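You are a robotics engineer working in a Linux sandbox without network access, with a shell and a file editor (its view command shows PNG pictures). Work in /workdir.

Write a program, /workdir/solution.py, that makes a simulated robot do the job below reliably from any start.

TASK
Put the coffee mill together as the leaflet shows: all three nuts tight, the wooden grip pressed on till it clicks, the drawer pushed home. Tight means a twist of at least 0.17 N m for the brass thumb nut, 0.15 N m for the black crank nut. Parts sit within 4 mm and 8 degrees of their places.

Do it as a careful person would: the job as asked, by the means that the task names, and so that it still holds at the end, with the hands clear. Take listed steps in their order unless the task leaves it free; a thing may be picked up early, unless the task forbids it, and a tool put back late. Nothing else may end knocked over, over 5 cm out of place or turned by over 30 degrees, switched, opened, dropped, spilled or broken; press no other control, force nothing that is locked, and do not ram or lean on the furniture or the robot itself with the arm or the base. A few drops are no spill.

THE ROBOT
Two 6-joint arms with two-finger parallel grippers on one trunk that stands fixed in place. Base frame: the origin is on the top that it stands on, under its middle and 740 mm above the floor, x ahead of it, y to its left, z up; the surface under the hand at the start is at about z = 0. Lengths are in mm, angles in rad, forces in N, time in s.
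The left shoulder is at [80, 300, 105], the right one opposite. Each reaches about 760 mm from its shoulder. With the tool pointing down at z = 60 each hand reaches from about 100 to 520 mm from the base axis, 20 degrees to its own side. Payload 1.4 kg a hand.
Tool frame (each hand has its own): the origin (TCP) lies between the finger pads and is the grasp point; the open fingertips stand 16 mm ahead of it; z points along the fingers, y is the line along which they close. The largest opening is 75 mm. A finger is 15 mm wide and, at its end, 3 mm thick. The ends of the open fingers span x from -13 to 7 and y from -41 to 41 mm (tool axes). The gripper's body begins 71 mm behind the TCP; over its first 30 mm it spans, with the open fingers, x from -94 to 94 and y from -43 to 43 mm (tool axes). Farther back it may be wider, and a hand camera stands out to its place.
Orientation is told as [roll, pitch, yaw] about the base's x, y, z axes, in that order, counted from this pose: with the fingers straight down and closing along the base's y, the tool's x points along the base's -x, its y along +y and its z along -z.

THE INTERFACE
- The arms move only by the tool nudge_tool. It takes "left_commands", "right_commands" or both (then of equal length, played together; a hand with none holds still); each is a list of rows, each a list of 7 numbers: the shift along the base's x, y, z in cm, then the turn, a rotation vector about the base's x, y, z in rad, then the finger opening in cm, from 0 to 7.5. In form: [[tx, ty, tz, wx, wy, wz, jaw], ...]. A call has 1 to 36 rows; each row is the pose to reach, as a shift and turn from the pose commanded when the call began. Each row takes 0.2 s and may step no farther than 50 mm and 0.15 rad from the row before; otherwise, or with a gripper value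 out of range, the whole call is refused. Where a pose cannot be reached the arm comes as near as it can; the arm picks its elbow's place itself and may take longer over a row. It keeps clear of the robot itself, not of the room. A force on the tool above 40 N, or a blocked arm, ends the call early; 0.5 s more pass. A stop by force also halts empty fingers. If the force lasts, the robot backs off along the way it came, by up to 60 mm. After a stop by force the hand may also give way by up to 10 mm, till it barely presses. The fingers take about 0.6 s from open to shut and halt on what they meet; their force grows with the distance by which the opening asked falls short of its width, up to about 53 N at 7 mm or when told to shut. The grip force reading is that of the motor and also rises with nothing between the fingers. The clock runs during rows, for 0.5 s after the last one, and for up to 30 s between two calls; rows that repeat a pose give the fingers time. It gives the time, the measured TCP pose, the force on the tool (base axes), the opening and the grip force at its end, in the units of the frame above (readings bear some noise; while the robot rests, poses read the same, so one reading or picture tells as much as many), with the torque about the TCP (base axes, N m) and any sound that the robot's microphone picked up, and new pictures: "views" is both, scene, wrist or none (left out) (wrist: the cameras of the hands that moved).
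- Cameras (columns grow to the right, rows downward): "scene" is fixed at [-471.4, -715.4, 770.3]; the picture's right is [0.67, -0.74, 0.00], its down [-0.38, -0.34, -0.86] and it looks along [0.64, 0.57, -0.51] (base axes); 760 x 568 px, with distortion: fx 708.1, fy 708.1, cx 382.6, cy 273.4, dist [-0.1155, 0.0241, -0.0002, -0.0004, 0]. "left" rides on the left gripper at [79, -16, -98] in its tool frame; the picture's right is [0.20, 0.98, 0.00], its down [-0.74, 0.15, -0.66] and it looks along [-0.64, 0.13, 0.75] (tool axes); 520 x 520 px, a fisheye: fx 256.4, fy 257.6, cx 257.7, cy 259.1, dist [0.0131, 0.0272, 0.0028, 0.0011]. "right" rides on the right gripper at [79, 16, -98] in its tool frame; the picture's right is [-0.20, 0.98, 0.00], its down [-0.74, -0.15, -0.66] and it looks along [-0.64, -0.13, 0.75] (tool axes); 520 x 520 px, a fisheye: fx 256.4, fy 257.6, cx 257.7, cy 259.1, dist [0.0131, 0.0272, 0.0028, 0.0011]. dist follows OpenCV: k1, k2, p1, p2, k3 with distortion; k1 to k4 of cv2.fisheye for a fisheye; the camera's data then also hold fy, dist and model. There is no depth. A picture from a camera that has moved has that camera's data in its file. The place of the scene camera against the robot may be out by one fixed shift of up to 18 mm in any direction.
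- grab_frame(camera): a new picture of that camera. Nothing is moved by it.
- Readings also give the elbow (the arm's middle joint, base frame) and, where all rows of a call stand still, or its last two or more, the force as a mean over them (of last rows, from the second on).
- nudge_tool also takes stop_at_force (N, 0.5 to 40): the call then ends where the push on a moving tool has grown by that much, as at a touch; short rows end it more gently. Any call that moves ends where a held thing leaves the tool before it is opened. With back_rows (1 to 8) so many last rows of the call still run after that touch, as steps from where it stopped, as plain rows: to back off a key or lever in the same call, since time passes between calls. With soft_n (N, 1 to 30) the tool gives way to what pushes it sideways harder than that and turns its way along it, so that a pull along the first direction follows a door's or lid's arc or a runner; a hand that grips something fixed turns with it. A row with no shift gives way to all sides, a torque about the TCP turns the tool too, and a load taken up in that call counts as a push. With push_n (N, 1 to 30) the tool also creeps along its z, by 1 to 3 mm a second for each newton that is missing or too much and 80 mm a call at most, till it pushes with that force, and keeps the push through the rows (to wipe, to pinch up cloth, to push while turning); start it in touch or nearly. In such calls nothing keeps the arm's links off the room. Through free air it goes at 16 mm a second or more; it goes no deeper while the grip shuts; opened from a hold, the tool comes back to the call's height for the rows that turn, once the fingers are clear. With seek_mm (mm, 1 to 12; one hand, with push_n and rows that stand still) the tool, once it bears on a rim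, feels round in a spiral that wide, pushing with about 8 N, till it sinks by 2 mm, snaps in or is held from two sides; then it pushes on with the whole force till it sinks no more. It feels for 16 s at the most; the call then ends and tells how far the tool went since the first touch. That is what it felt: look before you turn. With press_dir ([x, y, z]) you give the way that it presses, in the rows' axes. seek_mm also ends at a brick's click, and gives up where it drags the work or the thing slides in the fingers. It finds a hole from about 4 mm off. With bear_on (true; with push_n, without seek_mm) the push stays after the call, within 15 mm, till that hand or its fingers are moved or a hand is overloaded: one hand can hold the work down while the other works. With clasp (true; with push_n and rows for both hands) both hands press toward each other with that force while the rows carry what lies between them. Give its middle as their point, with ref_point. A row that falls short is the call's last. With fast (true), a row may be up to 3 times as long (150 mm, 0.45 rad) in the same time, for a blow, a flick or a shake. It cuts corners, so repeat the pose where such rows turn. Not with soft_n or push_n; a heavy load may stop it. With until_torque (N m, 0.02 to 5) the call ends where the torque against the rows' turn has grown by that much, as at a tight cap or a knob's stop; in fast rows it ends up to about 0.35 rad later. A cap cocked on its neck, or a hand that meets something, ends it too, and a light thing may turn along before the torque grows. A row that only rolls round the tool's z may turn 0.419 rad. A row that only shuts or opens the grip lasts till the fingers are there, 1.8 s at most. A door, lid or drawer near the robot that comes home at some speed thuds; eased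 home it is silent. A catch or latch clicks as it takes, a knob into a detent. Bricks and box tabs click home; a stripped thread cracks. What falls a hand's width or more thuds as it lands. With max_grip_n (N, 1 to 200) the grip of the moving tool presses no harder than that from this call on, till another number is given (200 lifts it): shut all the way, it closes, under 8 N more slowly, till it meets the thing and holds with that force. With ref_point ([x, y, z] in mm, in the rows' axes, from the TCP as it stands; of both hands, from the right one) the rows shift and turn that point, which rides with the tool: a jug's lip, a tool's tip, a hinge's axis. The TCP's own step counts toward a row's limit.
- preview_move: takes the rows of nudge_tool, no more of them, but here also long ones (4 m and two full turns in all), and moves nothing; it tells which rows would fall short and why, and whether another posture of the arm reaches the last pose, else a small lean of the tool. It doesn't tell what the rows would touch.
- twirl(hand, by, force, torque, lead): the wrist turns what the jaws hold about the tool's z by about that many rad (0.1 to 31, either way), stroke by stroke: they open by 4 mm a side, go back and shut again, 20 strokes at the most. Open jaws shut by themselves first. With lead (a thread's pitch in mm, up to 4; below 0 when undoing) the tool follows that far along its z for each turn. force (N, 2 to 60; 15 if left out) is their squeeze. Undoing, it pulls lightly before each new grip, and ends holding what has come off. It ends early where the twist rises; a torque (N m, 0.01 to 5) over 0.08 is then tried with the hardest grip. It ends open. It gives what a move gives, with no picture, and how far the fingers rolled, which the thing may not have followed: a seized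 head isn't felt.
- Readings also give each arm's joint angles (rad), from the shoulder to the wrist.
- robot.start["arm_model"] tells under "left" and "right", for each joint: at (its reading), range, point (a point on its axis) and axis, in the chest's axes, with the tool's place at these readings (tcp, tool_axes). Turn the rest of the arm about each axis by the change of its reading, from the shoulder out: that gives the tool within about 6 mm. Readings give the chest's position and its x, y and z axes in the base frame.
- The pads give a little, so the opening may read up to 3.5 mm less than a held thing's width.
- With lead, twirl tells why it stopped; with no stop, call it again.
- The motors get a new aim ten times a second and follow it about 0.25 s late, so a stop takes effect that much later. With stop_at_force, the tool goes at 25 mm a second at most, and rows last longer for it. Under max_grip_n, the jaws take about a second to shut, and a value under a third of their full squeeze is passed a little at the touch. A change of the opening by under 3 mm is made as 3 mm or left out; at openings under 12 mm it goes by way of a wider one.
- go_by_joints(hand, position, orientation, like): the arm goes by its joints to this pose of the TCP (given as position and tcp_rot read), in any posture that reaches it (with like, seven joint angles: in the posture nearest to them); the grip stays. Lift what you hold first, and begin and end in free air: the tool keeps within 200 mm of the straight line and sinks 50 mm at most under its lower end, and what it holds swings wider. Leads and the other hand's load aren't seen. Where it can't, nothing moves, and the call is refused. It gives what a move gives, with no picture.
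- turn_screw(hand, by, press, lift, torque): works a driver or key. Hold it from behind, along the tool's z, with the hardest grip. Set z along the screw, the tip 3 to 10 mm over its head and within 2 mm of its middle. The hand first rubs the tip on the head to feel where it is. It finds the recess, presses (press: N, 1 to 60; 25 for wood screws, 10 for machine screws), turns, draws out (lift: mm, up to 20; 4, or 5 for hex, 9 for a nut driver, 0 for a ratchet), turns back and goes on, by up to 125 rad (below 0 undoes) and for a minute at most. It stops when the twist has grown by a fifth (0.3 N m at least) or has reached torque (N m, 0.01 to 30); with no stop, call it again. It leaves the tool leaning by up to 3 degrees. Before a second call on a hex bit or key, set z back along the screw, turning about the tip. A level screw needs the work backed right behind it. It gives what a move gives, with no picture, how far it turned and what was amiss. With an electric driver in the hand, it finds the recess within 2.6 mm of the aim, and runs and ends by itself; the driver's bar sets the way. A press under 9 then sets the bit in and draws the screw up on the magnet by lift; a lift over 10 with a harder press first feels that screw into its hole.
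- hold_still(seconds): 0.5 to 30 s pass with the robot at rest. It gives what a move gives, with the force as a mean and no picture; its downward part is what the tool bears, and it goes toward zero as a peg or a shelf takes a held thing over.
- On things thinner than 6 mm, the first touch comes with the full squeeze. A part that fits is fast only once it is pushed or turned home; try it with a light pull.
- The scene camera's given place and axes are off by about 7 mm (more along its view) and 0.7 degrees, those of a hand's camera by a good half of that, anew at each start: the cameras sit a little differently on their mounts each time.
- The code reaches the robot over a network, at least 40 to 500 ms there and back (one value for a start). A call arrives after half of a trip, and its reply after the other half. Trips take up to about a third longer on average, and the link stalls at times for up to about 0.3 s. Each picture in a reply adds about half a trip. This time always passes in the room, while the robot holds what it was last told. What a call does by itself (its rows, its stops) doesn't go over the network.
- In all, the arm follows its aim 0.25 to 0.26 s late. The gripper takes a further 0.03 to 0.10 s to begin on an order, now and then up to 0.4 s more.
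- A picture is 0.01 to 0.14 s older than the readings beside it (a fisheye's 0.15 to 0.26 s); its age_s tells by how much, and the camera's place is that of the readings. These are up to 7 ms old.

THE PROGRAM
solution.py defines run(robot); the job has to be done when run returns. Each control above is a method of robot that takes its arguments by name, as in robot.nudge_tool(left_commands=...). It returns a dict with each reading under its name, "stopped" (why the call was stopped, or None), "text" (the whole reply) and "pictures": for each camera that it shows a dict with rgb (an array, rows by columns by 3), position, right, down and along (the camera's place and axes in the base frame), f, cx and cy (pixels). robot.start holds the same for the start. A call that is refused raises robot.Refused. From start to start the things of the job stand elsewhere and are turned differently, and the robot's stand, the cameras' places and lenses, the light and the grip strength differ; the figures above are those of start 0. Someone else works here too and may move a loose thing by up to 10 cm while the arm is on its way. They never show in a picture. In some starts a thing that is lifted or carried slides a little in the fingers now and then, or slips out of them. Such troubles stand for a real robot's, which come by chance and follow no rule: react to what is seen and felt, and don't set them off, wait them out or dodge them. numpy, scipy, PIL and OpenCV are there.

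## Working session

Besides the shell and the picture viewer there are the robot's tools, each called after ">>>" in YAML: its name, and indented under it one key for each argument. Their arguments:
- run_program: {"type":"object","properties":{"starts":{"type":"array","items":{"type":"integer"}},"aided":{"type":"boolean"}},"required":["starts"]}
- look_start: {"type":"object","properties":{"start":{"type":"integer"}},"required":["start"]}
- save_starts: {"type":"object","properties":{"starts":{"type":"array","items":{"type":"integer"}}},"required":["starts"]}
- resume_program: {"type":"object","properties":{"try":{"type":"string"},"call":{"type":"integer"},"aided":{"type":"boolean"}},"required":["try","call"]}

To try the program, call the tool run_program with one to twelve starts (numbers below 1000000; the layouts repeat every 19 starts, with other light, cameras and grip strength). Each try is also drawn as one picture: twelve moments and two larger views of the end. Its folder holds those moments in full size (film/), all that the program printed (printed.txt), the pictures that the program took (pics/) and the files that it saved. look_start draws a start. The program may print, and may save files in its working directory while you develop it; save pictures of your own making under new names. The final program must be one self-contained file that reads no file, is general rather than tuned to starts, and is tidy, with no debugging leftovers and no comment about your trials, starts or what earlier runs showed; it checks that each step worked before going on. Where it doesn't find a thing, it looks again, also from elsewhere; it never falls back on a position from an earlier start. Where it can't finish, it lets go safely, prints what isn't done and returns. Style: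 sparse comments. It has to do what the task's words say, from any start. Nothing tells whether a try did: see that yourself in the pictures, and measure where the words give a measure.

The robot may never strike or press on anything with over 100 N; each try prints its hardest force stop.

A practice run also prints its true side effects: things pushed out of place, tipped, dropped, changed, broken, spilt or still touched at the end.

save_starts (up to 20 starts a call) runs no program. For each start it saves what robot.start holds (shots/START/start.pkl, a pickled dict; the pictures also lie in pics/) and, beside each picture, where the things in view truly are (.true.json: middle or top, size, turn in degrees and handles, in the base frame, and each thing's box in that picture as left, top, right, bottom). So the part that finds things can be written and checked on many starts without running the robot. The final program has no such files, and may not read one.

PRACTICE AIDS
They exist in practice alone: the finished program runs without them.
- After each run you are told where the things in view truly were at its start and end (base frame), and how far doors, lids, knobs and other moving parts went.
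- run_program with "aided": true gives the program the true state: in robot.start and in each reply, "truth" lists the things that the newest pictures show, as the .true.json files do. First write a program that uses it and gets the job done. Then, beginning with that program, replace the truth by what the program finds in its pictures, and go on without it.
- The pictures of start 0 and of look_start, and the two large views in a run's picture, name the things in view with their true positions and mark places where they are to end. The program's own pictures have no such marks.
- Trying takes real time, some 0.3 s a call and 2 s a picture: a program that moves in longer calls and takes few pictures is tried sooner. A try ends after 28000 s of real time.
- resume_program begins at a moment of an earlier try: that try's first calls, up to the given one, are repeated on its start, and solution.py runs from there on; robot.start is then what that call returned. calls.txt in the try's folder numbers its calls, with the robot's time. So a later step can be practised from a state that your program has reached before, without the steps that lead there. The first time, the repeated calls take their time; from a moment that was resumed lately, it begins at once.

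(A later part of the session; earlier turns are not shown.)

```bash
cd /workdir/dev; cat plan.py handle.py
```

```text
Grasp = namedtuple('Grasp', 'pose width cost tilt')
Plan = namedtuple('Plan', 'arm grasp pick place cost')

# Where a part is taken: the point between the pads, its width there, and the headings of the hand (degrees).
HOLDS = dict(
    ring=[((0, 0, 11), 43.4, [0])], spindle=[((0, 0, 68), 9.8, [0]), ((0, 0, 80), 9.8, [0])],
    hopper=[((0, 0, 47), 60.4, range(0, 180, 15))], nut=[((0, 0, 14), 24.3, [0])], bush=[((0, 0, 14), 23.9, [0])],
    cover=[((0, 0, 10.5), 35.4, [0])], washer=[((0, 0, 1.4), 21.5, [0])], cap=[((0, 0, 15.3), 28, [0])],
    grip=[((0, 0, 24), 28.8, [0])], crank=[((0, 0, 8), 20, [0, 180]), ((0, 0, 10), 20, [0, 180])],
    drawer=[((0, 16, 26), 55.4, [90, 270]), ((0, 22, 26), 55.4, [90, 270]), ((0, -2.3, 36.5), 9.6, [0, 180])])
HOLDS_UPSIDE_DOWN = dict(
    HOLDS, nut=[((0, 0, 9.5), 24.3, [0])], bush=[((0, 0, 8.3), 23.9, [0])], cap=[((0, 0, 14.5), 28, [0])],
    ring=[((0, 0, 7), 43.4, [0])], cover=[((0, 0, 2), 60.8, [0])], hopper=[((0, 0, 10), 59.5, [0])])


@lru_cache(None)
def grasps(name, tilts=range(-50, 71, 10), depths=(4, 8, 11)):
    found, own = [], Obstacles(BULK[name])
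    for tilt in tilts:
        for point, width, headings in (HOLDS_UPSIDE_DOWN if abs(tilt) > 110 else HOLDS)[name]:
            for heading in headings:
                R = hand_frame(np.radians(heading), np.radians(tilt))
                for depth in depths:
                    across = depth / 7 if abs(tilt) > 110 else np.clip(-1 + depth * tilt / 150, -1.5, 2)
                    G = pose(R, point - R @ vec(across, 0, depth))
                    if own.clearance(carry(G, hand_balls(opened(width)))) > -1:
                        found.append(Grasp(G, width, min(abs(tilt) / 40, 1.8) ** 2 + (depth / 11) ** 2, tilt))
    return sorted(found, key=lambda g: g.cost)


def rough_grasps(name, start):
    """Holds across a part's middle from any side: good enough to lift it out of a tight place."""
    shape, found = SHAPES[name], []
    for yaw in np.arange(12) * np.pi / 6:
        for tilt in (0, 0.45, -0.45):
            R = start[:3, :3].T @ hand_frame(yaw, tilt)
            across = (shape.corners - shape.middle) @ R[:, 1]
            point = shape.middle + R[:, 1] * (across.max() + across.min()) / 2
            found += [Grasp(pose(R, point - depth * R[:, 2]), np.ptp(across), np.ptp(across) / 4, None) for depth in (8, 11)]
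    return sorted((g for g in found if g.width < 62), key=lambda g: g.cost)


def opened(width, room=7):
    return min(width + min(2 * room, width), 75)


def strain(arm, T, gaps, obstacles, least=1.0):
    """A cost for having the hand at T, or None where it cannot be."""
    q = arm.solve(T)
    if margin(q) < 0.05 or any(np.abs(q - barred).max() < 0.13 for barred in arm.barred):
        return None
    balls = np.vstack([hand_balls(gap, arm.palm) for gap in gaps])
    clear = obstacles.clearance(carry(T, balls), least + 11)
    own = arm.body_clearance(q, balls, obstacles) if clear > least else 0
    if own < 8:
        return None
    tight = 0.5 * np.exp((least - clear) / 2.5) + 2 * np.exp((8 - own) / 6) + np.exp((0.05 - margin(q)) / 0.08)
    return tight + 0.08 * q[5] ** 2 + 0.1 * q[4] ** 2


def total(costs):
    """The sum of costs that are worked out one by one; None as soon as one is."""
    result = 0
    for cost in costs:
        if cost is None:
            return None
        result += cost
    return result


def backed(T, by):
    return T @ pose(p=(0, 0, -by))


def turned(T, angle, centre):
    return moved(T, vec(0, 0, 0, 0, 0, angle), centre)


def cheapest(options, cost):
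    rated = [(c, k) for k, c in enumerate(map(cost, options)) if c is not None]
    return (min(rated)[0], options[min(rated)[1]]) if rated else (None, None)


def spun(name, T, G, step=10):
    """T @ G for all turns about its z that leave the part as it is."""
    return [T @ pose(rz(turn)) @ G for turn in np.radians(np.arange(0, 360, LOOKS[name][2] or step))]


def pick_cost(arm, T, width, obstacles):
    if T[2, 2] > -0.55 or abs(T[2, 1]) > 0.25:
        return None
    gap, far = opened(width), np.linalg.norm(T[:2, 3] - shoulder(arm.side)[:2])
    stages = [(T, [gap, width], 1.0), (backed(T, 18), [gap], 2), (backed(T, 40), [gap], 4), (shifted(T, 45 * UP), [width], 3)]
    cost = total(strain(arm, U, gaps, obstacles, least) for U, gaps, least in stages)
    if cost:
        sight = np.linspace(apply(backed(T, 40), arm.mount[:3, 3]), apply(T, (0, 0, -5)), 14)
        return cost + 20 * T[2, 1] ** 2 + (max(far - 380, 0) / 130) ** 2 + 3 * (obstacles.distances(sight).min() < 3)


def best_pick(arm, name, start, grasp, obstacles):
    if start is None:
        return 0, None
    return cheapest(spun(name, start, grasp.pose), lambda T: pick_cost(arm, T, grasp.width, obstacles))


def place_cost(arm, T, width, obstacles, way):
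    """`way` leads from the part's seat out into free air."""
    gap = opened(width, 4)
    stages = [(T, [width, gap], 0.6), (shifted(T, way), [width], 3), (shifted(T, way / 2), [width], 1.5),
              (shifted(T, 30 * UP), [gap], 1.5)]
    return total(strain(arm, U, gaps, obstacles, least) for U, gaps, least in stages)


def span(arm, T, centre, width, obstacles, limit=-3.4):
    """How far toward the limit the hand can turn from T about the upright through a point."""
    angles = np.linspace(0, limit, int(abs(limit) / 0.2) + 2)
    for angle, further in zip(angles, angles[1:]):
        if strain(arm, turned(T, further, centre), [width, opened(width)], obstacles, 2) is None:
            return abs(angle)
    return abs(limit)


def plan_carry(arms, name, start, choices, ends, cost, obstacles):
    """The cheapest way to take a part from its start (None: from anywhere) to one of ends(grasp), or None."""
    best = None
    for grasp in choices:
        for arm in arms:
            if best and grasp.cost > best.cost - 0.6:
                return best
            pick, at = best_pick(arm, name, start, grasp, obstacles)
            if pick is None or best and grasp.cost + pick > best.cost - 0.3:
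                continue
            place, to = cheapest(ends(grasp), lambda T: cost(arm, T, grasp))
            if place is not None and (best is None or grasp.cost + pick + place < best.cost):
                best = Plan(arm, grasp, at, to, grasp.cost + pick + place)
    return best


def plan_strokes(arms, name, seat, obstacles):
    """The hold on a nut from which the hand can turn it farthest clockwise: a plan whose cost is that angle."""
    best = Plan(None, None, None, None, 0)
    for grasp in grasps(name, range(10, 50, 5), (8,)):
        for arm in arms:
            poses = spun(name, seat, grasp.pose)
            free = [total(strain(arm, shifted(T, UP * up), [grasp.width, opened(grasp.width)], obstacles, 2) for up in (0, 7))
                    is not None for T in poses]
            for k, T in enumerate(poses):
                steps = next((n for n in range(19) if not free[k - n]), 19) - 1
                if np.radians(10 * steps) > best.cost * 1.1 and place_cost(arm, T, opened(grasp.width), obstacles, 35 * UP):
                    best = Plan(arm, grasp, None, T, np.radians(10 * steps))
    return best


def set_on(name, T, grasp, spot):
    """The hand's pose T, shifted so that the held part stands on the spot."""
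    part = T @ inv(grasp)
    return shifted(T, spot - [*apply(part, SHAPES[name].middle)[:2], apply(part, SHAPES[name].corners)[:, 2].min()])


def look_poses(arm, point, obstacles, far=165.0, tilts=(0, 15, 30, 45), angles=(8, 24)):
    """Joint readings from which the hand's camera sees a point clear of the fingers, easiest first."""
    found = []
    outward = np.arctan2(*(point - shoulder(arm.side))[1::-1])
    for reach in (far, far + 40, far + 90):
        for tilt in tilts:
            for swing in (0, -30, 30, -60, 60, -95, 95):
                for angle in angles:
                    R = hand_frame(outward + np.radians(swing), np.radians(tilt))
                    T = pose(R, point - R @ (arm.mount[:3, 3] + reach * ry(-np.radians(angle))[:, 2]))
                    cost, eye = strain(arm, T, [75], obstacles, 14), apply(T, arm.mount[:3, 3])
                    if cost is not None:
                        hidden = obstacles.distances(np.linspace(point + unit(eye - point) * 25, eye, 16)).min() < 6
                        found.append((cost + (reach - far) / 60 + (tilt + angle - tilts[1] - angles[0]) ** 2 / 2500 + 3 * hidden, arm.solve(T), eye))
    return sorted(found, key=lambda f: f[0])
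SIDE_TILT = dict(cap=96)
TOUCH = np.zeros(3)


class Handler(Lookout):
    """Takes things up, stands them up and passes them from one hand to the other by way of the table."""

    def go(self, arm, T, **free):
        arm.travel(arm.solve(T), self.airspace(arm), look=True)
        return self.observe(arm, search=bool(arm.held), **free)

    def go_to_mill(self, arm, T, **free):
        score = self.go(arm, T, boards=False, **free).score['body']
        #D note('at mill', score)
        if score is not None and score < 0.15:
            raise Trouble('the mill is no longer where it was seen')

    def pick(self, name, plan):
        arm, world, width, sort = self.use(plan.arm), self.world, plan.grasp.width, kind(name)
        was = world.things[name]
        leeway = {name: world.leeway(sort, was) * 0.5}
        world.perched.discard(name)
        arm.jaw = min(width + 36, 75)
        score = self.go(arm, backed(plan.pick, 40), **leeway).score[name]
        if score is not None and score < 0.27:
            raise Trouble(f'the {LABELS[sort]} is no longer where it was seen')
        T = shifted(plan.pick, middle(name, world.things[name]) - middle(name, was))
        if LOOKS[sort][2]:
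            T = world.grounded(name, world.things[name]) @ inv(was) @ plan.pick
        T = shifted(T, 0.7 * UP)
        arm.jaw = opened(width)
        arm.line(backed(T, 18))
        if arm.slide(T, 4, stop_at_force=14) and apart(arm.tool, T)[0] > 5:
            raise Trouble(f'the fingers met something on their way to the {LABELS[sort]}')
        arm.settle(T, 2.0, 2)
        arm.set_jaw(0, 60, look=True)
        #D note('gripped', name, arm.gap, width, change(T, arm.tool))
        if not (width - 4.5 if plan.grasp.tilt is not None else 2) < arm.gap < width + 2.5:
            raise Trouble(f'the {LABELS[sort]} was missed')
        self.observe(arm, **leeway)
        part = min(spun(sort, world.things.pop(name), np.eye(4), 2), key=lambda U: apart(U @ plan.grasp.pose, arm.tool)[1])
        grasp = inv(part) @ arm.tool
        arm.hold(name, grasp @ pose(p=(0, apply(inv(grasp), plan.grasp.pose[:3, 3])[1], 0)))
        #D note('in hand', change(inv(plan.grasp.pose), inv(arm.grasp)), apply(inv(arm.tool) @ part, plan.grasp.pose[:3, 3])[1])
        arm.line(shifted(arm.tool, UP * max(45, self.way_out(arm))), 8)
        return arm

    def way_out(self, arm):
        """How far the held part has to rise to be off the spindle or a stud."""
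        sort, (x, y, z) = kind(arm.held), apply(inv(self.world.things['body']), arm.part[:3, 3])
        on_axis = sort in ('spindle', 'hopper', 'bush', 'cover', 'crank') and np.hypot(x, y) < 15
        return SEATS[sort].height + SEATS[sort].way + 14 - z if on_axis else 0

    def put_down(self, arm, T, spot):
        name = arm.held
        self.go(arm, shifted(T, 45 * UP))
        T = set_on(kind(name), T, arm.grasp, spot)
        arm.line(shifted(T, 8 * UP), 8)
        arm.slide(shifted(T, -0.7 * UP), 2, push=TOUCH, stop_at_force=13)
        #D note('put down', name, change(T, arm.tool), np.degrees(tilt_of(arm.part)))
        if arm.tool[2, 3] > T[2, 3] + 9:
            raise Trouble(f'something lies where the {LABELS[kind(name)]} was to be put down')
        self.world.set_down(name, arm.part)
        arm.release(5)
        arm.line(shifted(arm.tool, 45 * UP), 8)

    def spots(self, name, near):
        """Level, open places on the boards and between them, the best first."""
        world, radius = self.world, min(SHAPES[kind(name)].radius, 40)
        grid = columns((150, world.boards[0][1, 3] - 90), (430, world.boards[1][1, 3] + 90), 15).reshape(-1, 3)
        grid[:, 2] = world.support(grid)
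        around = grid[:, None] + (radius + 14) * np.array([rz(a)[:, 0] for a in np.arange(8) * np.pi / 4])
        grid = grid[np.ptp(world.support(around), axis=1) == 0]
        room = Obstacles(self.scene(name)).distances(grid + 12 * UP, slice(3, None)).min(0) - radius
        tall = Obstacles(world.bulk(name)).distances(grid + 70 * UP).min(0)
        cost = np.linalg.norm(grid - near, axis=1) / 200 + (55 / np.maximum(room, 1)) ** 2 + (90 / np.maximum(tall, 1)) ** 2
        found = []
        for k in np.argsort(cost):
            if room[k] > 18 and all(np.linalg.norm(grid[k] - spot) > 55 for spot in found):
                found.append(grid[k])
        return found[:14]

    def has_room(self, name, T):
        """Whether a part can lie at T, on level ground and clear of other things."""
        balls = carry(T, load_balls(kind(name)))
        return np.ptp(self.world.support(balls[:, :3])) == 0 and Obstacles(self.scene(name)[3:]).clearance(balls) > 14

    def plan_shift(self, name, start, rest, spot, ending):
        """A carry that leaves the part on the spot, resting at a tilt (degrees), handy for the next hand if it can."""
        sort, obstacles = kind(name), Obstacles(self.scene(name))
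        righting = [(arm, grasp) for arm in self.arms for grasp in grasps(sort, (-50, 50), (11,))]

        def ends(grasp):
            level = grasp.tilt - np.sign(grasp.tilt) * rest
            tilts = {np.sign(level) * max(abs(level) - lean, 0) for lean in ((0, 7, 14) if abs(level) > 30 else (0,))}
            return [set_on(sort, pose(hand_frame(yaw, np.radians(tilt))), grasp.pose, spot)
                    for tilt in tilts if -52 < tilt < 56 for yaw in np.arange(18) * np.pi / 9]

        def cost(arm, T, grasp):
            place, part = place_cost(arm, T, grasp.width, obstacles, 45 * UP), T @ inv(grasp.pose)
            if place and (LOOKS[sort][2] or rest > 30):
                following = [ending[:2]] if LOOKS[sort][2] else righting
                place = self.has_room(name, part) and place + min(best_pick(a, sort, part, g, obstacles)[0] or 8 for a, g in following)
            return place + ((np.degrees(tilt_of(part)) - rest) / 12) ** 2 if place else None

        choices = grasps(sort, range(-40, 51, 10) if LOOKS[sort][2] else range(-175, 180, 5), (8, 11))
        return plan_carry(self.arms, sort, start, choices, ends, cost, obstacles)

    def plan_lift_out(self, name, start, spot):
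        sort, obstacles = kind(name), Obstacles(self.scene(name))

        def ends(grasp):
            return [set_on(sort, pose(rz(yaw)) @ start @ grasp.pose, grasp.pose, spot) for yaw in np.arange(12) * np.pi / 6]

        def cost(arm, T, grasp):
            return place_cost(arm, T, grasp.width, obstacles, 45 * UP) if self.has_room(name, T @ inv(grasp.pose)) else None

        return plan_carry(self.arms, sort, start, rough_grasps(sort, start), ends, cost, obstacles)

    def shift(self, name, ending):
        """Carries a part one stage nearer to standing where the ending's hand can take it."""
        sort, start, obstacles = kind(name), self.world.things[name], Obstacles(self.scene(name))
        tilt, here = np.degrees(tilt_of(start)), middle(name, start)
        spots = self.spots(name, here)
        open_ground = [spot for spot in self.spots(name, vec(330, here[1] / 2, 0)) if np.linalg.norm(spot - here) > 35]

        def handy(spot):
            stands = [flat(*spot[:2], yaw, spot[2]) for yaw in np.radians(np.arange(0, LOOKS[sort][2] or 1, 45))]
            return any(best_pick(ending.arm, sort, T, ending.grasp, obstacles)[0] for T in stands)

        def plans():
            if tilt < 125:
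                yield from ((self.plan_shift(name, start, 0, spot, ending), spot) for spot in spots if handy(spot))
            if 30 < tilt < 125:
                yield from ((self.plan_shift(name, start, 0, spot, ending), spot) for spot in spots + open_ground[:4] if not handy(spot))
            for rest in [SIDE_TILT.get(sort, 90), tilt] if tilt > 125 else [tilt]:
                found = [(self.plan_shift(name, start, rest, spot, ending), spot) for spot in open_ground[:5]]
                yield from sorted((f for f in found if f[0]), key=lambda f: f[0].cost)
            yield from ((self.plan_lift_out(name, start, spot), spot) for spot in open_ground[:4])

        for plan, spot in plans():
            if plan:
                #D note('shift', name, tilt, '->', plan.arm.side, spot, plan.grasp.tilt, plan.cost, np.degrees(np.arccos(-plan.pick[2, 2])), np.degrees(np.arccos(-plan.place[2, 2])), np.degrees(tilt_of(plan.place @ inv(plan.grasp.pose))))
                return self.put_down(self.pick(name, plan), plan.place, spot)
        raise Trouble(f'the {LABELS[sort]} lies where it cannot be taken')

    def fetch(self, name, planner):
        """Takes a part up as planner(start) plans, once it lies so that there is such a plan."""
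        for _ in range(7):
            plan = planner(self.locate(name))
            if plan:
                #D note('plan', name, plan.arm.side, plan.cost, np.degrees(np.arccos(-plan.pick[2, 2])), np.degrees(np.arccos(-plan.place[2, 2])), plan.grasp.pose[:3, 3])
                self.pick(name, plan)
                return plan
            ending = planner(None)
            if ending is None:
                raise Trouble(f'no hand can bring the {LABELS[kind(name)]} to its place')
            self.shift(name, ending)
        raise Trouble(f'the {LABELS[kind(name)]} could not be stood up')

    def lay_aside(self, arm):
        """Puts down whatever the hand holds."""
        name, tilt = arm.held, np.degrees(tilt_of(pose(arm.grasp[:3, :3] @ DOWN)))
        sort, obstacles = kind(name), Obstacles(self.scene())
        self.use(arm)
        for spot in (spot + drop * UP for drop in (0, 3, 7) for spot in self.spots(name, arm.tool[:3, 3] * [1, 1, 0])):
            upright = [set_on(sort, pose(rz(yaw)) @ arm.grasp, arm.grasp, spot) for yaw in np.arange(18) * np.pi / 9]
            plain = [set_on(sort, pose(hand_frame(yaw, lean)), arm.grasp, spot) for yaw in np.arange(18) * np.pi / 9 for lean in (0.2, 0.6)]
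            for ends in (upright, plain)[:1 + (tilt > 35)]:
                ends = [T for T in ends if self.has_room(name, T @ inv(arm.grasp))]
                _, T = cheapest(ends, lambda T: place_cost(arm, T, arm.gap, obstacles, 45 * UP))
                if T is not None:
                    return self.put_down(arm, T, spot)
        raise Trouble(f'there is no place to put the {LABELS[sort]} down')
```

```bash
cd /workdir/dev; cat world.py survey.py
```

```text
class World:
    """Where the things are."""

    def __init__(self, boards):
        self.boards = sorted(boards, key=lambda T: T[1, 3])
        self.things, self.fitted, self.perched = {}, {}, set()
        self.home, self.bases = None, BASES
        self.cup = self.boards[1] @ pose(p=(5, -50, BOARD))

    def region(self):
        return (40, self.boards[0][1, 3] - 330), (540, self.boards[1][1, 3] + 230)

    def holders(self, name):
        return dict(spindle=[self.cup], washer=[self.boards[0] @ pose(p=(85, 0, 16))]).get(name, [])

    def without(self, name):
        other = World(self.boards)
        other.things, other.home = {n: T for n, T in self.things.items() if n != name}, self.home
        return other

    def fixed(self):
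        """The table and the boards come first."""
        return [block(-400, 1000, -900, 900, -60, 0), *(item for T in self.boards for item in placed(BULK['board'], T)),
                post(60, 0, 100), (pose(ry(-0.336), (-88, 0, 340)), vec(32, 32, 280), -1), *placed(BULK['pegs'], self.boards[0]),
                *placed(BULK['cup'], self.boards[1] @ pose(p=(5, -50, 0))), *self.bases]

    def bulk(self, *without):
        return [item for name, T in self.things.items() if name not in without for item in placed(BULK[kind(name)], T)]

    def taken(self, name):
        bases = [post(75, 0, 200, *shoulder(side)[:2]) for side in ('left', 'right')]
        cup = [] if name == 'spindle' else placed(BULK['cup'], self.boards[1] @ pose(p=(5, -50, 0)))
        return Obstacles(self.bulk(name) + bases + cup + [post(70, 0, 300, 0, 0)])

    def support(self, P):
        height = np.zeros(P.shape[:-1])
        for T in self.boards:
            height[(np.abs(apply(inv(T), P)[..., :2]) < [124, 104]).all(-1)] = BOARD
        if self.home is not None:
            height[(np.abs(apply(inv(self.things['body']), P)[..., :2]) < 62).all(-1)] = TOP
        return np.where((np.abs(apply(inv(self.boards[0]), P)[..., :2] - [85, 0]) < [5, 12]).all(-1), 16, height)

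    def leeway(self, name, T):
        """How far a thing found near T may be off it; it may lean where the ground under it is uneven."""
        under = self.support(apply(T, SHAPES[name].corners))
        if name == 'crank' or T[2, 3] > TOP + 3 or np.ptp(under) > 0 and name not in ('body', 'leaflet', 'washer'):
            return vec(5, 5, 3, 0.15, 0.15, 0.15)
        return vec(5, 5, 0.8, 0.03, 0.03, 0.15) * (1 if SHAPES[name].radius < 70 else vec(3, 3, 1, 0.2, 0.2, 1))

    def grounded(self, name, T):
        """T, lifted out of the ground if it is sunk in a little."""
        corners = apply(T, SHAPES[kind(name)].corners)
        sunk = self.support(corners) - corners[:, 2]
        return shifted(T, UP * sunk[sunk < 3.5].max(initial=0))

    def set_down(self, name, T):
        """Notes where a loose thing lies; a round one gets its y axis level."""
        if not LOOKS[kind(name)][2]:
            T = pose(rz(np.arctan2(T[1, 2], T[0, 2])) @ ry(tilt_of(T)), T[:3, 3])
        self.things[name] = self.grounded(name, T)

    def put_mill(self, T):
        self.things['body'] = T
        for name, seat in self.fitted.items():
            self.things[name] = T @ seat

    def mark_fitted(self, name, T):
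        self.fitted[name], self.things[name] = inv(self.things['body']) @ T, T

    def turn_crank(self, angle, keep=0.0):
        """Notes a turn of the crank, and keeps only a share of its lean and shift off the spindle."""
        seat = self.fitted['crank']
        level = pose(rz(heading_of(seat)) @ ry(0.02), UP * SEATS['crank'].height)
        step = pose(rz(angle)) @ moved(level, keep * change(level, seat)) @ inv(seat)
        for name in {'crank', 'grip'} & set(self.fitted):
            self.mark_fitted(name, self.things['body'] @ step @ self.fitted[name])

    def update(self, poses):
        self.put_mill(poses['body'])
        for name, T in poses.items():
            if name in self.fitted:
                self.mark_fitted(name, T)
            else:
                self.things[name] = T

    def shows(self, name):
        return dict(ring='hopper', bush='cover', washer='cap').get(name) not in self.fitted
# Heading from the shoulder, distance, height, tilt, lean and roll of the right hand; the left one mirrors them.
SURVEY = [(0, 290, 200, 14, 0, 0), (-12, 170, 195, 12, 0, 0), (15, 210, 195, 10, -6, -75), (22, 330, 195, 18, -8, -60),
          (38, 400, 190, 24, 0, 0), (48, 330, 205, 38, 12, 20), (58, 240, 200, 12, 0, 0), (45, 260, 195, 10, 8, 70),
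          (12, 300, 195, 14, 10, 65)]
UNKNOWN = [block(-300, 900, -900, 900, -50, 0), block(100, 420, -200, 520, 0, 125), block(480, 900, -300, 420, 0, 270)]
HAND_PLAY = vec(2, 2, 1.5, 0.007, 0.007, 0.007)
MILL_PLAY = vec(3, 3, 0.02)
HELD_PLAY = vec(0.7, 0.3, 0.5, 0.012, 0.012, 0.015)
SLIP_PLAY = vec(1.5, 0.4, 1.0, 0.015, 0.04, 0.02)
CROSS_PLAY = vec(2.5, 0.4, 2.5, 0.012, 0.03, 0.015, 0.5, 0.5, 0.5)
PADS = vec(0, 0, 6)
PIVOTS = dict(spindle=(0, 0, 0), crank=(0, 0, 6))
CRANK_PLAY = vec(0.5, 0.5, 0.3, 0.025, 0.025, 0.04)
Sight = namedtuple('Sight', 'view score')
LOOSE = 'hopper drawer cover dish spindle ring crank washer nut1 nut2 cap bush grip'.split()


def survey_pose(side, heading, distance, height, tilt, lean, roll):
    s = 1 if side == 'right' else -1
    heading, tilt, lean, roll = np.radians([s * heading, tilt, s * lean, s * roll])
    return pose(rz(heading) @ ry(-tilt) @ rx(lean) @ DOWN @ rz(-roll),
                shoulder(side) * [1, 1, 0] + rz(heading) @ vec(distance, 0, height))


def parked(side):
    return vec(0.75 if side == 'left' else -0.75, -0.25, 1.55, 1.2, 0, 0)


def middle(name, T):
    return apply(T, SHAPES[kind(name)].middle)


def finger_screens(arm, view):
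    return [(FINGER, inv(view.C) @ arm.tool @ np.diag([1, s, 1, 1]) @ pose(p=(0, arm.gap / 2, 0))) for s in (1, -1)]


def pitches(name):
    return np.array([0, -1, 1, -2, 2]) * min(4 / SHAPES[kind(name)].radius, 0.17)


def oddness(A, B):
    """What a fit has to gain for a held part to count as moved from A to B."""
    return 0.005 * np.linalg.norm(apply(B @ inv(A), PADS) - PADS) + 0.4 * apart(A, B)[1]


def slipped(arm, view):
    """The hold that the hand took, or another one if a slide in the fingers fits the picture clearly better."""
    shape, down, part = SHAPES[kind(arm.held)], -arm.tool[2, :3], inv(arm.anchor)

    def tried(T, play):
        f = fit([(view, shape)], lambda x: [inv(arm.mount) @ moved(T, x, PADS)], play, reaches=(5, 3, 2))
        T = moved(T, f.x, PADS)
        return f.score[0] - oddness(part, T), T

    starts = [moved(part, np.r_[slide * down, 0, turn, 0], PADS) for slide in (0, 4, -4, 8, 13) for turn in pitches(arm.held)]
    score, T = max((tried(T, SLIP_PLAY) for T in starts), key=lambda f: f[0])
    #D note('slipped', tried(part, HELD_PLAY)[0], score, change(part, T))
    return inv(T) if score > max(tried(part, HELD_PLAY)[0] + 0.07, 0.33) else arm.anchor


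def two_view_hold(arm, view):
    """The hold that best fits both the hand's own last picture and one from the side; None if that shows too little."""
    shape, part, outer = SHAPES[kind(arm.held)], inv(arm.grasp), inv(view.C) @ arm.tool
    ray = unit(apply(part, shape.middle) - arm.mount[:3, 3])

    def tried(T):
        def poses(x):
            U = moved(T, x, PADS)
            return [outer @ shifted(U, np.cross(ray, x[6:])), inv(arm.mount) @ U]

        f = fit([(view, shape), (arm.seen, shape)], poses, CROSS_PLAY, reaches=(6, 3, 2))
        return f.score @ [1, 0.6] - oddness(part, moved(T, f.x, PADS)), f.score[0] * (f.seen[0] > 20), moved(T, f.x, PADS)

    starts = [moved(part, np.r_[ray * by, 0, turn, 0], PADS) for by in (0, -3.5, 3.5) for turn in pitches(arm.held)]
    _, score, T = max(map(tried, starts), key=lambda f: f[0])
    #D note('   cross', score, change(part, T), change(part, T)[:3] @ ray)
    return inv(T) if score > 0.3 else None


def best_guess(views, name, guesses, play):
    """The merit and the pose of the guess from which a part fits the views best."""
    def tried(T):
        f = fit([(view, SHAPES[name]) for view in views], lambda x: [inv(view.C) @ moved(T, x) for view in views], play, reaches=(6, 3, 2))
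        return (f.score - 0.2) @ f.seen ** 0.5, moved(T, f.x)

    found = [tried(T) for T in guesses]
    #D note('guesses', name, np.array(sorted(f[0] for f in found)[::-1][:6]))
    return max(found, key=lambda f: f[0])


class Lookout:
    """Both arms, and what their cameras find."""

    def __init__(self, robot):
        self.robot, self.readings = robot, dict(robot.start)
        self.arms = [Arm(robot, side, self.readings) for side in ('right', 'left')]
        self.world, self.sweeps = None, 0
        for arm in self.arms:
            other = self.other(arm)
            arm.neighbours = Obstacles(BASES + other.bulk(parked(other.side), 75))

    def other(self, arm):
        return self.arms[arm is self.arms[0]]

    def scene(self, *without):
        return self.world.fixed() + self.world.bulk(*without) if self.world else UNKNOWN

    def obstacles(self, arm, *without):
        other = self.other(arm)
        return Obstacles(self.scene(arm.held, *without) + other.bulk(other.q, other.gap))

    def airspace(self, arm):
        """The obstacles for travel, which keeps above low things wherever they may have been put."""
        return Obstacles(self.obstacles(arm).items + [block(-400, 1000, -900, 900, -60, 28)])

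    def park(self, arm):
        if np.abs(arm.q - parked(arm.side)).max() > 0.1:
            arm.travel(parked(arm.side), self.airspace(arm))

    def use(self, arm):
        self.park(self.other(arm))
        return arm

    def nearest(self, point):
        return min(self.arms, key=lambda arm: np.linalg.norm(point - shoulder(arm.side)))

    def sweep(self, arm):
        self.use(arm)
        views, aside = [], (0, 9, -8)[self.sweeps // 2 % 3]
        self.sweeps += 1
        for k, (heading, *place) in enumerate(SURVEY):
            arm.jaw = (75, 50, 30)[k % 3]
            q = arm.solve(survey_pose(arm.side, heading + aside, *place))
            if margin(q) > 0 and arm.route(q, self.obstacles(arm)):
                arm.travel(q, self.obstacles(arm), look=True)
                views.append(arm.snap())
        return views

    def survey(self):
        views, first = [], {arm: [] for arm in self.arms}
        if not self.sweeps:
            first = {arm: [arm.view()] for arm in self.arms}
            for arm in self.arms:
                arm.play([vec(-10, 0, 12, 0, 0, 0), vec(-20, 0, 40, 0, -0.12, 0), vec(-30, 0, 70, 0, -0.24, 0)])
        for arm in self.arms:
            seen = first[arm] + self.sweep(arm)
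            fit_mount(arm, seen[:7])
            views += map(arm.prepare, seen)
        marks = [(SHAPES['board'], T) for T in rough_calibration(views, self.arms)]
        world = World(calibrate(views, self.arms, marks, (8, 5, 3, 2))[0])
        mills = search('body', views, world, *world.region())
        if not mills:
            raise Trouble('the mill was not found')
        marks = [(SHAPES['board'], T) for T in world.boards] + [(SHAPES['body'], mills[0].pose)]
        *boards, mill = calibrate(views, self.arms, marks, (10, 8, 5, 3, 2, 2))[0]
        world = World(boards)
        world.put_mill(face_studs(flat(*mill[:2, 3], heading_of(mill)), best_views(views, middle('body', mill), 14)))
        world.bases = [placed([item], arm.base)[0] for item, arm in zip(BASES, self.arms)]
        for view in views:
            view.screens = [(SHAPES['body'], inv(view.C) @ world.things['body'])]
        world.things['leaflet'] = find_leaflet(views, world).pose
        for least in (0.33, 0.2):
            for name in (name for name in LOOSE if name not in world.things):
                found = search(kind(name), views, world, *world.region(), world.holders(name))
                #D note(name, found and (found[0].edge, middle(name, found[0].pose), np.degrees(tilt_of(found[0].pose))))
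                if found and found[0].edge > least:
                    world.set_down(name, found[0].pose)
        self.world = world
        self.face_drawer(views)
        world.home = world.things['body']

    def face_drawer(self, views):
        """Settles on which of its two possible sides the mill has the drawer's opening."""
        ways = [self.world.things['body'] @ pose(rz(turn)) for turn in (0, np.pi)]
        for attempt in range(5):
            votes = [(shows_opening(T, view), k) for k, T in enumerate(ways) for view in views]
            votes = [k if seen else 1 - k for seen, k in votes if seen is not None]
            if votes:
                return self.world.put_mill(ways[int(np.mean(votes) > 0.5)])
            T = min(ways, key=lambda T: -T[0, 1])
            point = apply(T, (0, -75, 22))
            arm = self.nearest(point) if attempt % 2 == 0 else self.other(self.nearest(point))
            views = [self.look_at(arm, point, views[-1:], lambda eye: 12 * max(0.55 - facing(T, eye), 0)).view]
        raise Trouble("the drawer's opening was not found")

    def look_at(self, arm, point, before=(), rate=lambda eye: 0, far=165, **free):
        """Observes a point from a place unlike those of the views before."""
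        def cost(option):
            alike = [unit(option[2] - point) @ unit(view.C[:3, 3] - point) for view in before]
            return option[0] + rate(option[2]) + 12 * max([a - 0.8 for a in alike] + [0])

        obstacles = self.airspace(self.use(arm))
        for _, q, _ in sorted(look_poses(arm, point, obstacles, far), key=cost)[:6]:
            arm.jaw = arm.jaw if arm.held else 75
            if arm.route(q, obstacles):
                arm.travel(q, obstacles, look=True)
                return self.observe(arm, **free)
        raise Trouble(f'the {arm.side} hand cannot look there')

    def observe(self, arm, boards=True, search=False, **free):
        """Takes a picture and fits to it the hand's place, the mill's, the held part's, and those of the free things.

        Each free thing comes with how far it may have moved."""
        world, before = self.world, arm.drift
        arm.drift = np.eye(4)
        view, tool, other = arm.picture(), arm.tool, self.other(arm)
        view.screens = finger_screens(other, view)
        if search:
            arm.anchor = slipped(arm, view)
        if 'crank' in world.fitted:
            world.turn_crank(0, 0.5)
            free = {'crank': CRANK_PLAY, **free}
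        free = {name: np.diag(play) if play.ndim == 1 else play for name, play in free.items()}
        mill, part, hand = world.things['body'], inv(arm.anchor), tool[:3, 3]
        seats = {name: seat for name, seat in dict(world.fitted, body=np.eye(4)).items() if world.shows(name)}
        loose = {name: world.things[name] for name in free if name not in seats}
        marks = [*zip(('board1', 'board2'), world.boards), ('cup', shifted(world.cup, -BOARD * UP))] * boards
        names = [*seats, *loose, *(name for name, _ in marks), *[arm.held] * bool(arm.held)]
        slots = {name: slice(16 + 6 * k, 22 + 6 * k) for k, name in enumerate(free)}

        def own(name, T, x):
            pivot = PIVOTS.get(name, SHAPES[kind(name)].middle)
            return moved(T, free[name] @ x[slots[name]], apply(T, pivot)) if name in free else T

        def state(x):
            base = moved(mill, (*x[6:8], 0, 0, 0, x[8]))
            things = {name: own(name, T, x) for name, T in [*((name, base @ seat) for name, seat in seats.items()), *loose.items()]}
            if 'grip' in seats:
                things['grip'] = own('grip', things['crank'] @ inv(seats['crank']) @ seats['grip'], x)
            return moved(np.eye(4), x, hand), things, moved(part, x[9:15], PADS)

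        def poses(x):
            drift, things, in_hand = state(x)
            inward, held = inv(drift @ view.C), inv(arm.mount) @ in_hand
            held[:3, 3] *= 1 + x[15]
            return [inward @ T for T in [*things.values(), *(T for _, T in marks)]] + [held] * bool(arm.held)

        size = 0.25 / SHAPES[kind(arm.held)].radius if arm.held else 1
        prior = np.r_[HAND_PLAY, MILL_PLAY * (0.01 if other.held else 1), HELD_PLAY, size, np.ones(6 * len(free))]
        start = np.r_[change(tool, before @ tool) * 0.7, np.zeros(len(prior) - 6)]
        items, body = [(view, SHAPES[kind(name)]) for name in names], names.index('body')
        found = fit(items, poses, prior, start, (9, 6, 4, 2, 2))
        if found.score[body] < 0.4 and found.seen[body] > 100 and not boards:
            starts = [np.r_[view.C[:3, :3] @ rz(a)[:, 0] * 8, start[3:]] for a in np.arange(7) * 2 * np.pi / 7]
            others = [fit(items, poses, prior * np.r_[2, 2, 2, np.ones(len(prior) - 3)], x, (9, 6, 4, 2, 2)) for x in starts]
            #D note('   restart', found.score[body], np.array([f.score[body] for f in others]))
            found = max([found, *others], key=lambda f: f.score[body] + 0.05 * (f is found))
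        arm.drift, things, in_hand = state(found.x)
        arm.grasp, arm.seen, view.C = inv(in_hand), view, arm.drift @ view.C
        world.update(things)
        view.screens = [(SHAPES[name], inv(view.C) @ things[name]) for name in ('body', 'hopper') if name in seats]
        view.screens.append((SHAPES['cup'], inv(view.C) @ shifted(world.cup, -BOARD * UP)))
        score = {name: value if seen > 15 else None for name, value, seen in zip(names, found.score, found.seen)}
        #D note('obs', found.x[:6], 'mill', found.x[6:9], *([arm.held, found.x[9:15], found.x[15] * 100] if arm.held else []), *[(n, free[n] @ found.x[k]) for n, k in slots.items()], ' '.join('%s:%d' % (n[:3], v * 100) for n, v in score.items() if v is not None))
        #D last = arm.held or (list(free) or [0])[-1]
        #D last and show(view, {**{n: world.things[n] for n in [*seats, *loose] if n != last}, last: arm.part if arm.held else world.things[last]}, 'obs')
        return Sight(view, score)

    def watch(self, arm, poses, point):
        """Has the other hand look at a point from the side, clear of the arm at these poses. Returns whether it can."""
        helper, own = self.other(arm), unit(point - apply(poses[-1], arm.mount[:3, 3]))
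        space = self.airspace(helper)
        obstacles = Obstacles(space.items + [item for T in poses for item in arm.bulk(arm.solve(T), arm.gap + 10)])

        def cost(option):
            ray = unit(point - option[2])
            return option[0] + 8 * (own @ ray) ** 2 + 6 * ray[2] ** 2

        helper.jaw = 75
        for _, q, _ in sorted(look_poses(helper, point, obstacles, 175, (20, 35, 50, 65), (10, 25, 39)), key=cost)[:5]:
            if helper.route(q, space):
                try:
                    helper.travel(q, space, look=True)
                except Trouble:
                    break
                #D note('watch', helper.side, apply(helper.tool, helper.mount[:3, 3]) - point, own)
                return True
        self.park(helper)
        return False

    def cross_check(self, arm):
        """Has the other hand's camera measure what the camera that rides with the held part cannot."""
        name = arm.held
        self.world.things[name] = arm.part
        view, score = self.observe(self.other(arm), False, **{name: vec(2, 2, 2, 0.02, 0.02, 0.02)})
        del self.world.things[name]
        view.screens += finger_screens(arm, view)
        grasp = two_view_hold(arm, view) if (score['body'] or 0) > 0.33 else None
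        if grasp is not None:
            arm.grasp = arm.anchor = grasp

    def locate_mill(self, sure=0.3):
        """Makes sure that the mill is where it was, and finds it again if it is not."""
        world, views, was = self.world, [], self.world.things['body']
        centre = middle('body', was)
        near = self.nearest(centre)
        for arm in (near, self.other(near), near):
            sight = self.look_at(arm, centre + 30 * UP, views, far=260)
            if (sight.score['body'] or 0) > sure:
                return
            sight.view.screens = []
            views.append(sight.view)
        found = search('body', views, World(world.boards), centre - 160, centre + 160)
        if not found or found[0].edge < 0.3:
            raise Trouble('the mill was not found')
        T = found[0].pose
        world.put_mill(flat(*T[:2, 3], heading_of(was) + wrap(heading_of(T) - heading_of(was), np.pi / 2)))

    def look_for(self, name, T, views):
        """Looks closely for a loose thing near T, then round about. Returns whether it is there."""
        centre, world = middle(name, T), self.world
        for reach, least in ((45, 0.37), (130, 0.36), (130, 0.34)):
            views.append(self.look_at(self.nearest(centre), centre, views).view)
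            found = search(kind(name), views, world.without(name), centre - reach, centre + reach, [T], 5)
            #D note('locate', name, [(round(f.edge, 2), round(f.merit, 1), int(np.degrees(tilt_of(f.pose)))) for f in found[:4]])
            #D found and show(views[-1], {name: found[0].pose}, 'locate')
            if found and found[0].edge > least:
                world.set_down(name, found[0].pose)
                return True
        return False

    def locate(self, name):
        """Looks for a loose thing where it was, then all over the table."""
        world, views = self.world, []
        if name in world.perched or name in world.things and self.look_for(name, world.things[name], views):
            return world.things[name]
        for arm in self.arms:
            views += map(arm.prepare, self.sweep(arm))
        tried = []
        for found in search(kind(name), views, world.without(name), *world.region(), world.holders(name)):
            if len(tried) < 3 and all(apart(found.pose, T)[0] > 60 for T in tried):
                tried.append(found.pose)
                if self.look_for(name, found.pose, []):
                    return world.things[name]
        raise Trouble(f'the {LABELS[kind(name)]} was not found')
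```

```bash
cd /workdir/dev; sed -n 283,338p job.py; cat parts.py
```

```text
    def find_crank(self):
        """Looks which way the crank points."""
        world, centre, views = self.world, self.seat('crank')[:3, 3], []
        near = self.nearest(centre)
        for arm in (near, self.other(near), near):
            views.append(self.look_at(arm, centre + 10 * UP, views, far=200).view)
            world.turn_crank(0)
            crank = world.things['crank']
            guesses = [turned(crank, angle, centre) for angle in np.arange(0, 2 * np.pi, 0.1)]
            merit, T = best_guess(views[-1:], 'crank', guesses, [0.7, 0.7, 0.7, 0.04, 0.04, 0.06])
            if merit > 1.2:
                return world.turn_crank(heading_of(T @ inv(crank)))
        raise Trouble('the crank was not seen on the spindle')

    def fork(self, arm, crank, obstacles):
        """The best pose for open fingers on both sides of the crank's end."""
        def cost(option):
            T, price = option
            return total([price, *(strain(arm, backed(T, by), [30], obstacles, 1.5) for by in (0, 45))])

        frames = [(hand_frame(np.pi + yaw, tilt), 3 * yaw ** 2 + 3 * (tilt - 1.2) ** 2)
                  for yaw in (0, -0.3, 0.3, -0.55, 0.55) for tilt in (0.7, 0.95, 1.2, 1.45)]
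        _, best = cheapest([(backed(crank @ pose(R, (CRANK_ARM, 0, 11)), 2), price) for R, price in frames], cost)
        return best and best[0]

    def plan_cap(self):
        plans = []
        for arm in self.arms:
            T = self.fork(arm, self.world.things['crank'], Obstacles(self.scene()))
            if T is not None:
                obstacles = Obstacles(self.scene('cap') + arm.bulk(arm.solve(T), 30))
                plans.append((plan_strokes([self.other(arm)], 'cap', self.seat('cap'), obstacles), arm, T))
        return max((p for p in plans if p[0].cost > 1.3), key=lambda p: p[0].cost, default=None)

    def screw_on_cap(self):
        world = self.world
        if not self.is_on('cap', 2.5):
            self.start_nut('cap')
        self.find_crank()
        found = self.plan_cap()
        if found is None:
            self.turn_crank(self.far_side())
            found = self.plan_cap()
        if found is None:
            raise Trouble('no hand can hold the crank while the other turns its nut')
        plan, helper, T = found
        fork = inv(world.things['crank']) @ T
        self.use(helper).jaw = 56
        self.go_to_mill(helper, backed(T, 45))
        helper.line(backed(world.things['crank'] @ fork, 25), look=True)
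        self.observe(helper, False)
        helper.line(world.things['crank'] @ fork, 4)
        helper.set_jaw(0, 10)
        #D note('fork', helper.gap)
        if helper.gap < 4:
            raise Trouble("the fingers missed the crank's end")
def loft(*sections):
    corners = [[(x, y, z) for x in (far, near) for y in (inner, outer)] for z, far, near, inner, outer in sections]
    return Shape(*(Hull(a + b) for a, b in zip(corners, corners[1:])))


def stepped(bore, neck, step, radius, height):
    return Shape(Lathe([(bore, 0), (neck, 0), (neck, step), (radius, step), (radius, height), (bore, height)]))


FINGER = loft((13.5, -2.05, 7.87, -0.59, 2.27), (10.8, -7.0, 6.96, -0.43, 3.37), (-11.85, -29.2, 6.96, 0.89, 7.38),
              (-54.1, -66.1, 6.96, 3.36, 24.9), (-62.0, -74.1, 6.96, 3.82, 24.9))
STUDS = [vec(47, 47, 0), vec(-47, -47, 0)]
TOP = 83.9
BOARD = 8.0

SHAPES = dict(
    board=Shape(box(-120, 120, -100, 100, 0, BOARD)),
    leaflet=Shape(Hull([(x, y + d, z) for x in (-210, 210) for y, z in ((-96.5, 0), (37, 265)) for d in (0, 3)]),
                  box(-210, 210, -95, 96.5, 0, 2)),
    dish=Shape(Lathe([(0, 0), (18, 0), (26, 20), (23.5, 20), (17, 4), (0, 4)]),
               Lathe([(17.5 * np.sin(a), 22 - 17.5 * np.cos(a)) for a in np.linspace(0, np.pi, 13)])),
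    body=Shape(
        box(-66.7, 66.7, -66.7, 66.7, 0, 11.9), box(-57.2, -29.2, -57.2, 57.2, 11, 73.4),
        box(29.2, 57.2, -57.2, 57.2, 11, 73.4), box(-56, 56, -56.6, 56.6, 50.6, 73.4), box(-56, 56, 49, 56.6, 11, 72),
        box(-64.9, 64.9, -64.9, 64.9, 72.4, TOP), tube(23.1, 25.7, TOP, 87.6), tube(15.2, 15.25, TOP, TOP + 0.05),
        *(tube(0, 2.85, TOP - 1, 96, s) for s in STUDS)),
    ring=Shape(Lathe([(14.6, 0), (21.7, 0), (21.7, 16), (18.3, 16)])),
    spindle=Shape(
        Lathe([(0, 0), (3, 0), (3, 13.8), (5, 13.8), (13.2, 23), (13.2, 24), (5.4, 42.2), (4.9, 42.2), (4.9, 88.3), (0, 88.3)]),
        box(-3.25, 3.25, -3.25, 3.25, 87.3, 98.5), tube(0, 2.9, 97.5, 110.2)),
    cup=Shape(tube(14.8, 17.9, BOARD, 33)),
    hopper=Shape(
        Lathe([(26.8, 0), (29.75, 0), (29.75, 16.8), (24.15, 21.7), (29.2, 34.8), (30.4, 52.1), (27.65, 52.1),
               (26.7, 34.8), (18.3, 21.7), (26.8, 15.8)]), tube(8.35, 11.8, 46, 50.1),
        *(s for g in (-1, 1) for s in (box(g * 28, g * 60.5, -8.8, 8.8, 0.6, 4.7), box(g * 11, g * 28.6, -2.8, 2.8, 46, 49.3),
                                       tube(3.6, 10.9, 0.6, 4.7, (g * 66.5, 0, 0))))),
    nut=stepped(3.1, 7.15, 7.1, 12.2, 18.5),
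    bush=stepped(5.1, 7.95, 8.65, 11.95, 16.5),
    cover=Shape(Lathe([(12.8, 0), (30.4, 0), (30.4, 3.25), (17.7, 3.25), (17.7, 12.6), (12.8, 12.6)])),
    crank=Shape(
        box(-10, -3.25, -10, 10, 0, 12.2), box(3.25, 10, -10, 10, 0, 12.2), box(-10, 10, -10, -3.25, 0, 12.2),
        box(-10, 10, 3.25, 10, 0, 12.2), box(9, 81, -5.7, 5.7, 4.5, 9), tube(0, 8.9, 4.1, 11, (85.2, 0, 0)),
        tube(0, 3.95, 10, 28.2, (85.2, 0, 0))),
    washer=Shape(tube(4.2, 10.75, 0, 2.8)),
    cap=Shape(Lathe([(0, 12), (3.1, 12), (3.1, 0), (7.8, 0), (7.8, 10.8), (14, 10.8), (14, 19.9), (12.6, 21.6),
                     (9.3, 23.1), (0, 23.6)])),
    grip=Shape(Lathe([(0, 18), (4.4, 18), (4.4, 0), (8.75, 0), (9.6, 6.5), (13.2, 17), (14.4, 24.5), (13.6, 29.5),
                      (11.3, 33), (7.5, 35.2), (0, 35.8)])),
    drawer=Shape(
        box(-27.7, -24.4, -1, 95.5, 0.5, 36.8), box(24.4, 27.7, -1, 95.5, 0.5, 36.8), box(-27.7, 27.7, 92.2, 95.5, 0.5, 36.8),
        box(-27.7, 27.7, -1, 2.5, 0.5, 36.8), box(-27.7, 27.7, -1, 95.5, 0.5, 3.8), box(-37.7, 37.7, -7.1, 0, 0, 45.75),
        Lathe([(0, 0), (3, 0), (3, 11.7), (8.75, 11.7), (8.75, 19.5), (0, 19.5)], (0, -7.1, 22.5), rx(np.pi / 2))))


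def block(x0, x1, y0, y1, z0, z1):
    return pose(p=((x0 + x1) / 2, (y0 + y1) / 2, (z0 + z1) / 2)), vec(x1 - x0, y1 - y0, z1 - z0) / 2, -1


def post(radius, z0, z1, x=0, y=0, bore=None):
    wall = radius if bore is None else (radius - bore) / 2
    return pose(p=(x, y, (z0 + z1) / 2)), vec(wall, 1e3, (z1 - z0) / 2), radius - wall


BULK = dict(
    board=[block(-120, 120, -100, 100, 0, BOARD)],
    leaflet=[(pose(rx(-0.467), (0, -27, 132)), vec(212, 5, 150), -1), block(-210, 210, -97, 97, 0, 3)],
    dish=[post(27, 0, 21), post(18, 0, 40)],
    pegs=[post(5, 0, 20, -85, 55), block(45, 55, 47, 73, 0, 13), block(80, 90, -16, 16, 0, 16)],
    body=[block(-67.5, 67.5, -67.5, 67.5, 0, 12), block(-58, 58, -58, 58, 0, TOP), block(-65, 65, -65, 65, 72, TOP),
          post(26, TOP, 88), *(post(3, TOP, 97, *s[:2]) for s in STUDS)],
    ring=[post(22, 0, 16)], spindle=[post(13.5, 0, 35), post(5, 0, 88), post(4, 0, 111)], cup=[post(18, 0, 33)],
    hopper=[post(30.5, 0, 49.5), post(30.5, 40, 52, bore=27.5), block(-77.5, 77.5, -10, 10, 0, 5)],
    nut=[post(7.5, 0, 8), post(12.5, 7, 19)], bush=[post(8, 0, 9), post(12, 8.5, 17)],
    cover=[post(30.5, 0, 3.5), post(18, 0, 13)],
    crank=[block(-10, 10, -10, 10, 0, 12), block(0, 85, -6, 6, 4, 9), post(9, 4, 11, 85), post(4, 4, 29, 85)],
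    washer=[post(11, 0, 3)], cap=[post(8, 0, 11), post(14, 11, 24)], grip=[post(10, 0, 10), post(14.5, 10, 36)],
    drawer=[block(-28, -24, 0, 96, 0, 37), block(24, 28, 0, 96, 0, 37), block(-28, 28, 20, 96, 0, 37), block(-28, 28, 0, 96, 0, 4),
            block(-38, 38, -7, 0, 0, 46), block(-3, 3, -19, 0, 19, 25.5), block(-9, 9, -26.6, -18.8, 13, 31.3),
            block(-38, -30, -7, 5, 30, 47), block(30, 38, -7, 5, 30, 47)])

# Each part's seat on the mill: its height; and above that, where the part is clear of the mill,
# where it has to be lined up, and where it is let go.
Seat = namedtuple('Seat', 'height way gates short')
SEATS = dict(
    ring=Seat(83.9, 4, [4], 0), spindle=Seat(62, 38, [9], 0), hopper=Seat(83.5, 89, [44, 23, 12], 0), nut=Seat(88.7, 8, [8.3], 5.8),
    bush=Seat(125.8, 47, [47, 25, 9.5], 3), cover=Seat(135.6, 37, [6.5], 0), crank=Seat(150.3, 22, [22], 10),
    washer=Seat(162.5, 10, [10], 4.5), cap=Seat(165.2, 8, [7.8], 5.2), grip=Seat(11, 17, [17], 8), drawer=Seat(12, 93, [93], 40))
CRANK_ARM = 85.2

LABELS = dict(ring='ring burr', spindle='spindle', hopper='hopper', nut='thumb nut', bush='bush', cover='cover', crank='crank',
              washer='washer', cap='crank nut', grip='wooden grip', drawer='drawer', body='mill', dish='dish')


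def kind(name):
    return name.rstrip('12')


@lru_cache(None)
def load_balls(name):
    """Small balls along a carried thing's edges."""
    shape = SHAPES[name]
    P = np.vstack([shape.corners, shape.all_edges(vec(0, 0, 900), 6)[0]])
    P = P[np.unique(np.rint(P / (6 + shape.radius / 8)), axis=0, return_index=True)[1]]
    return np.c_[P, np.full(len(P), 1.5)]


def placed(bulk, T):
    return [(T @ U, half, round_) for U, half, round_ in bulk]


class Obstacles:
    """Blocks, posts and tubes, with the clearance that they leave to a set of balls."""

    def __init__(self, items):
        self.items = list(items)
        frames = np.array([inv(U) for U, _, _ in self.items])
        self.R, self.t = frames[:, :3, :3], frames[:, :3, 3]
        self.half = np.array([h for _, h, _ in self.items])
        self.round = np.array([r for _, _, r in self.items])

    def distances(self, P, pick=slice(None)):
        L = np.abs(P @ self.R[pick].transpose(0, 2, 1) + self.t[pick, None])
        radius = self.round[pick]
        k = radius >= 0
        L[k, :, 0] = np.abs(np.hypot(L[k, :, 0], L[k, :, 1]) - radius[k, None])
        L -= self.half[pick, None]
        return np.linalg.norm(np.maximum(L, 0), axis=2) + np.minimum(L.max(2), 0)

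    def clearance(self, balls, enough=40.0):
        low, high = balls[:, :3].min(0), balls[:, :3].max(0)
        reach = np.linalg.norm(high - low) / 2 + balls[:, 3].max() + enough
        near = self.distances(((low + high) / 2)[None])[:, 0] < reach
        return (self.distances(balls[:, :3], near) - balls[:, 3]).min(initial=enough)
```

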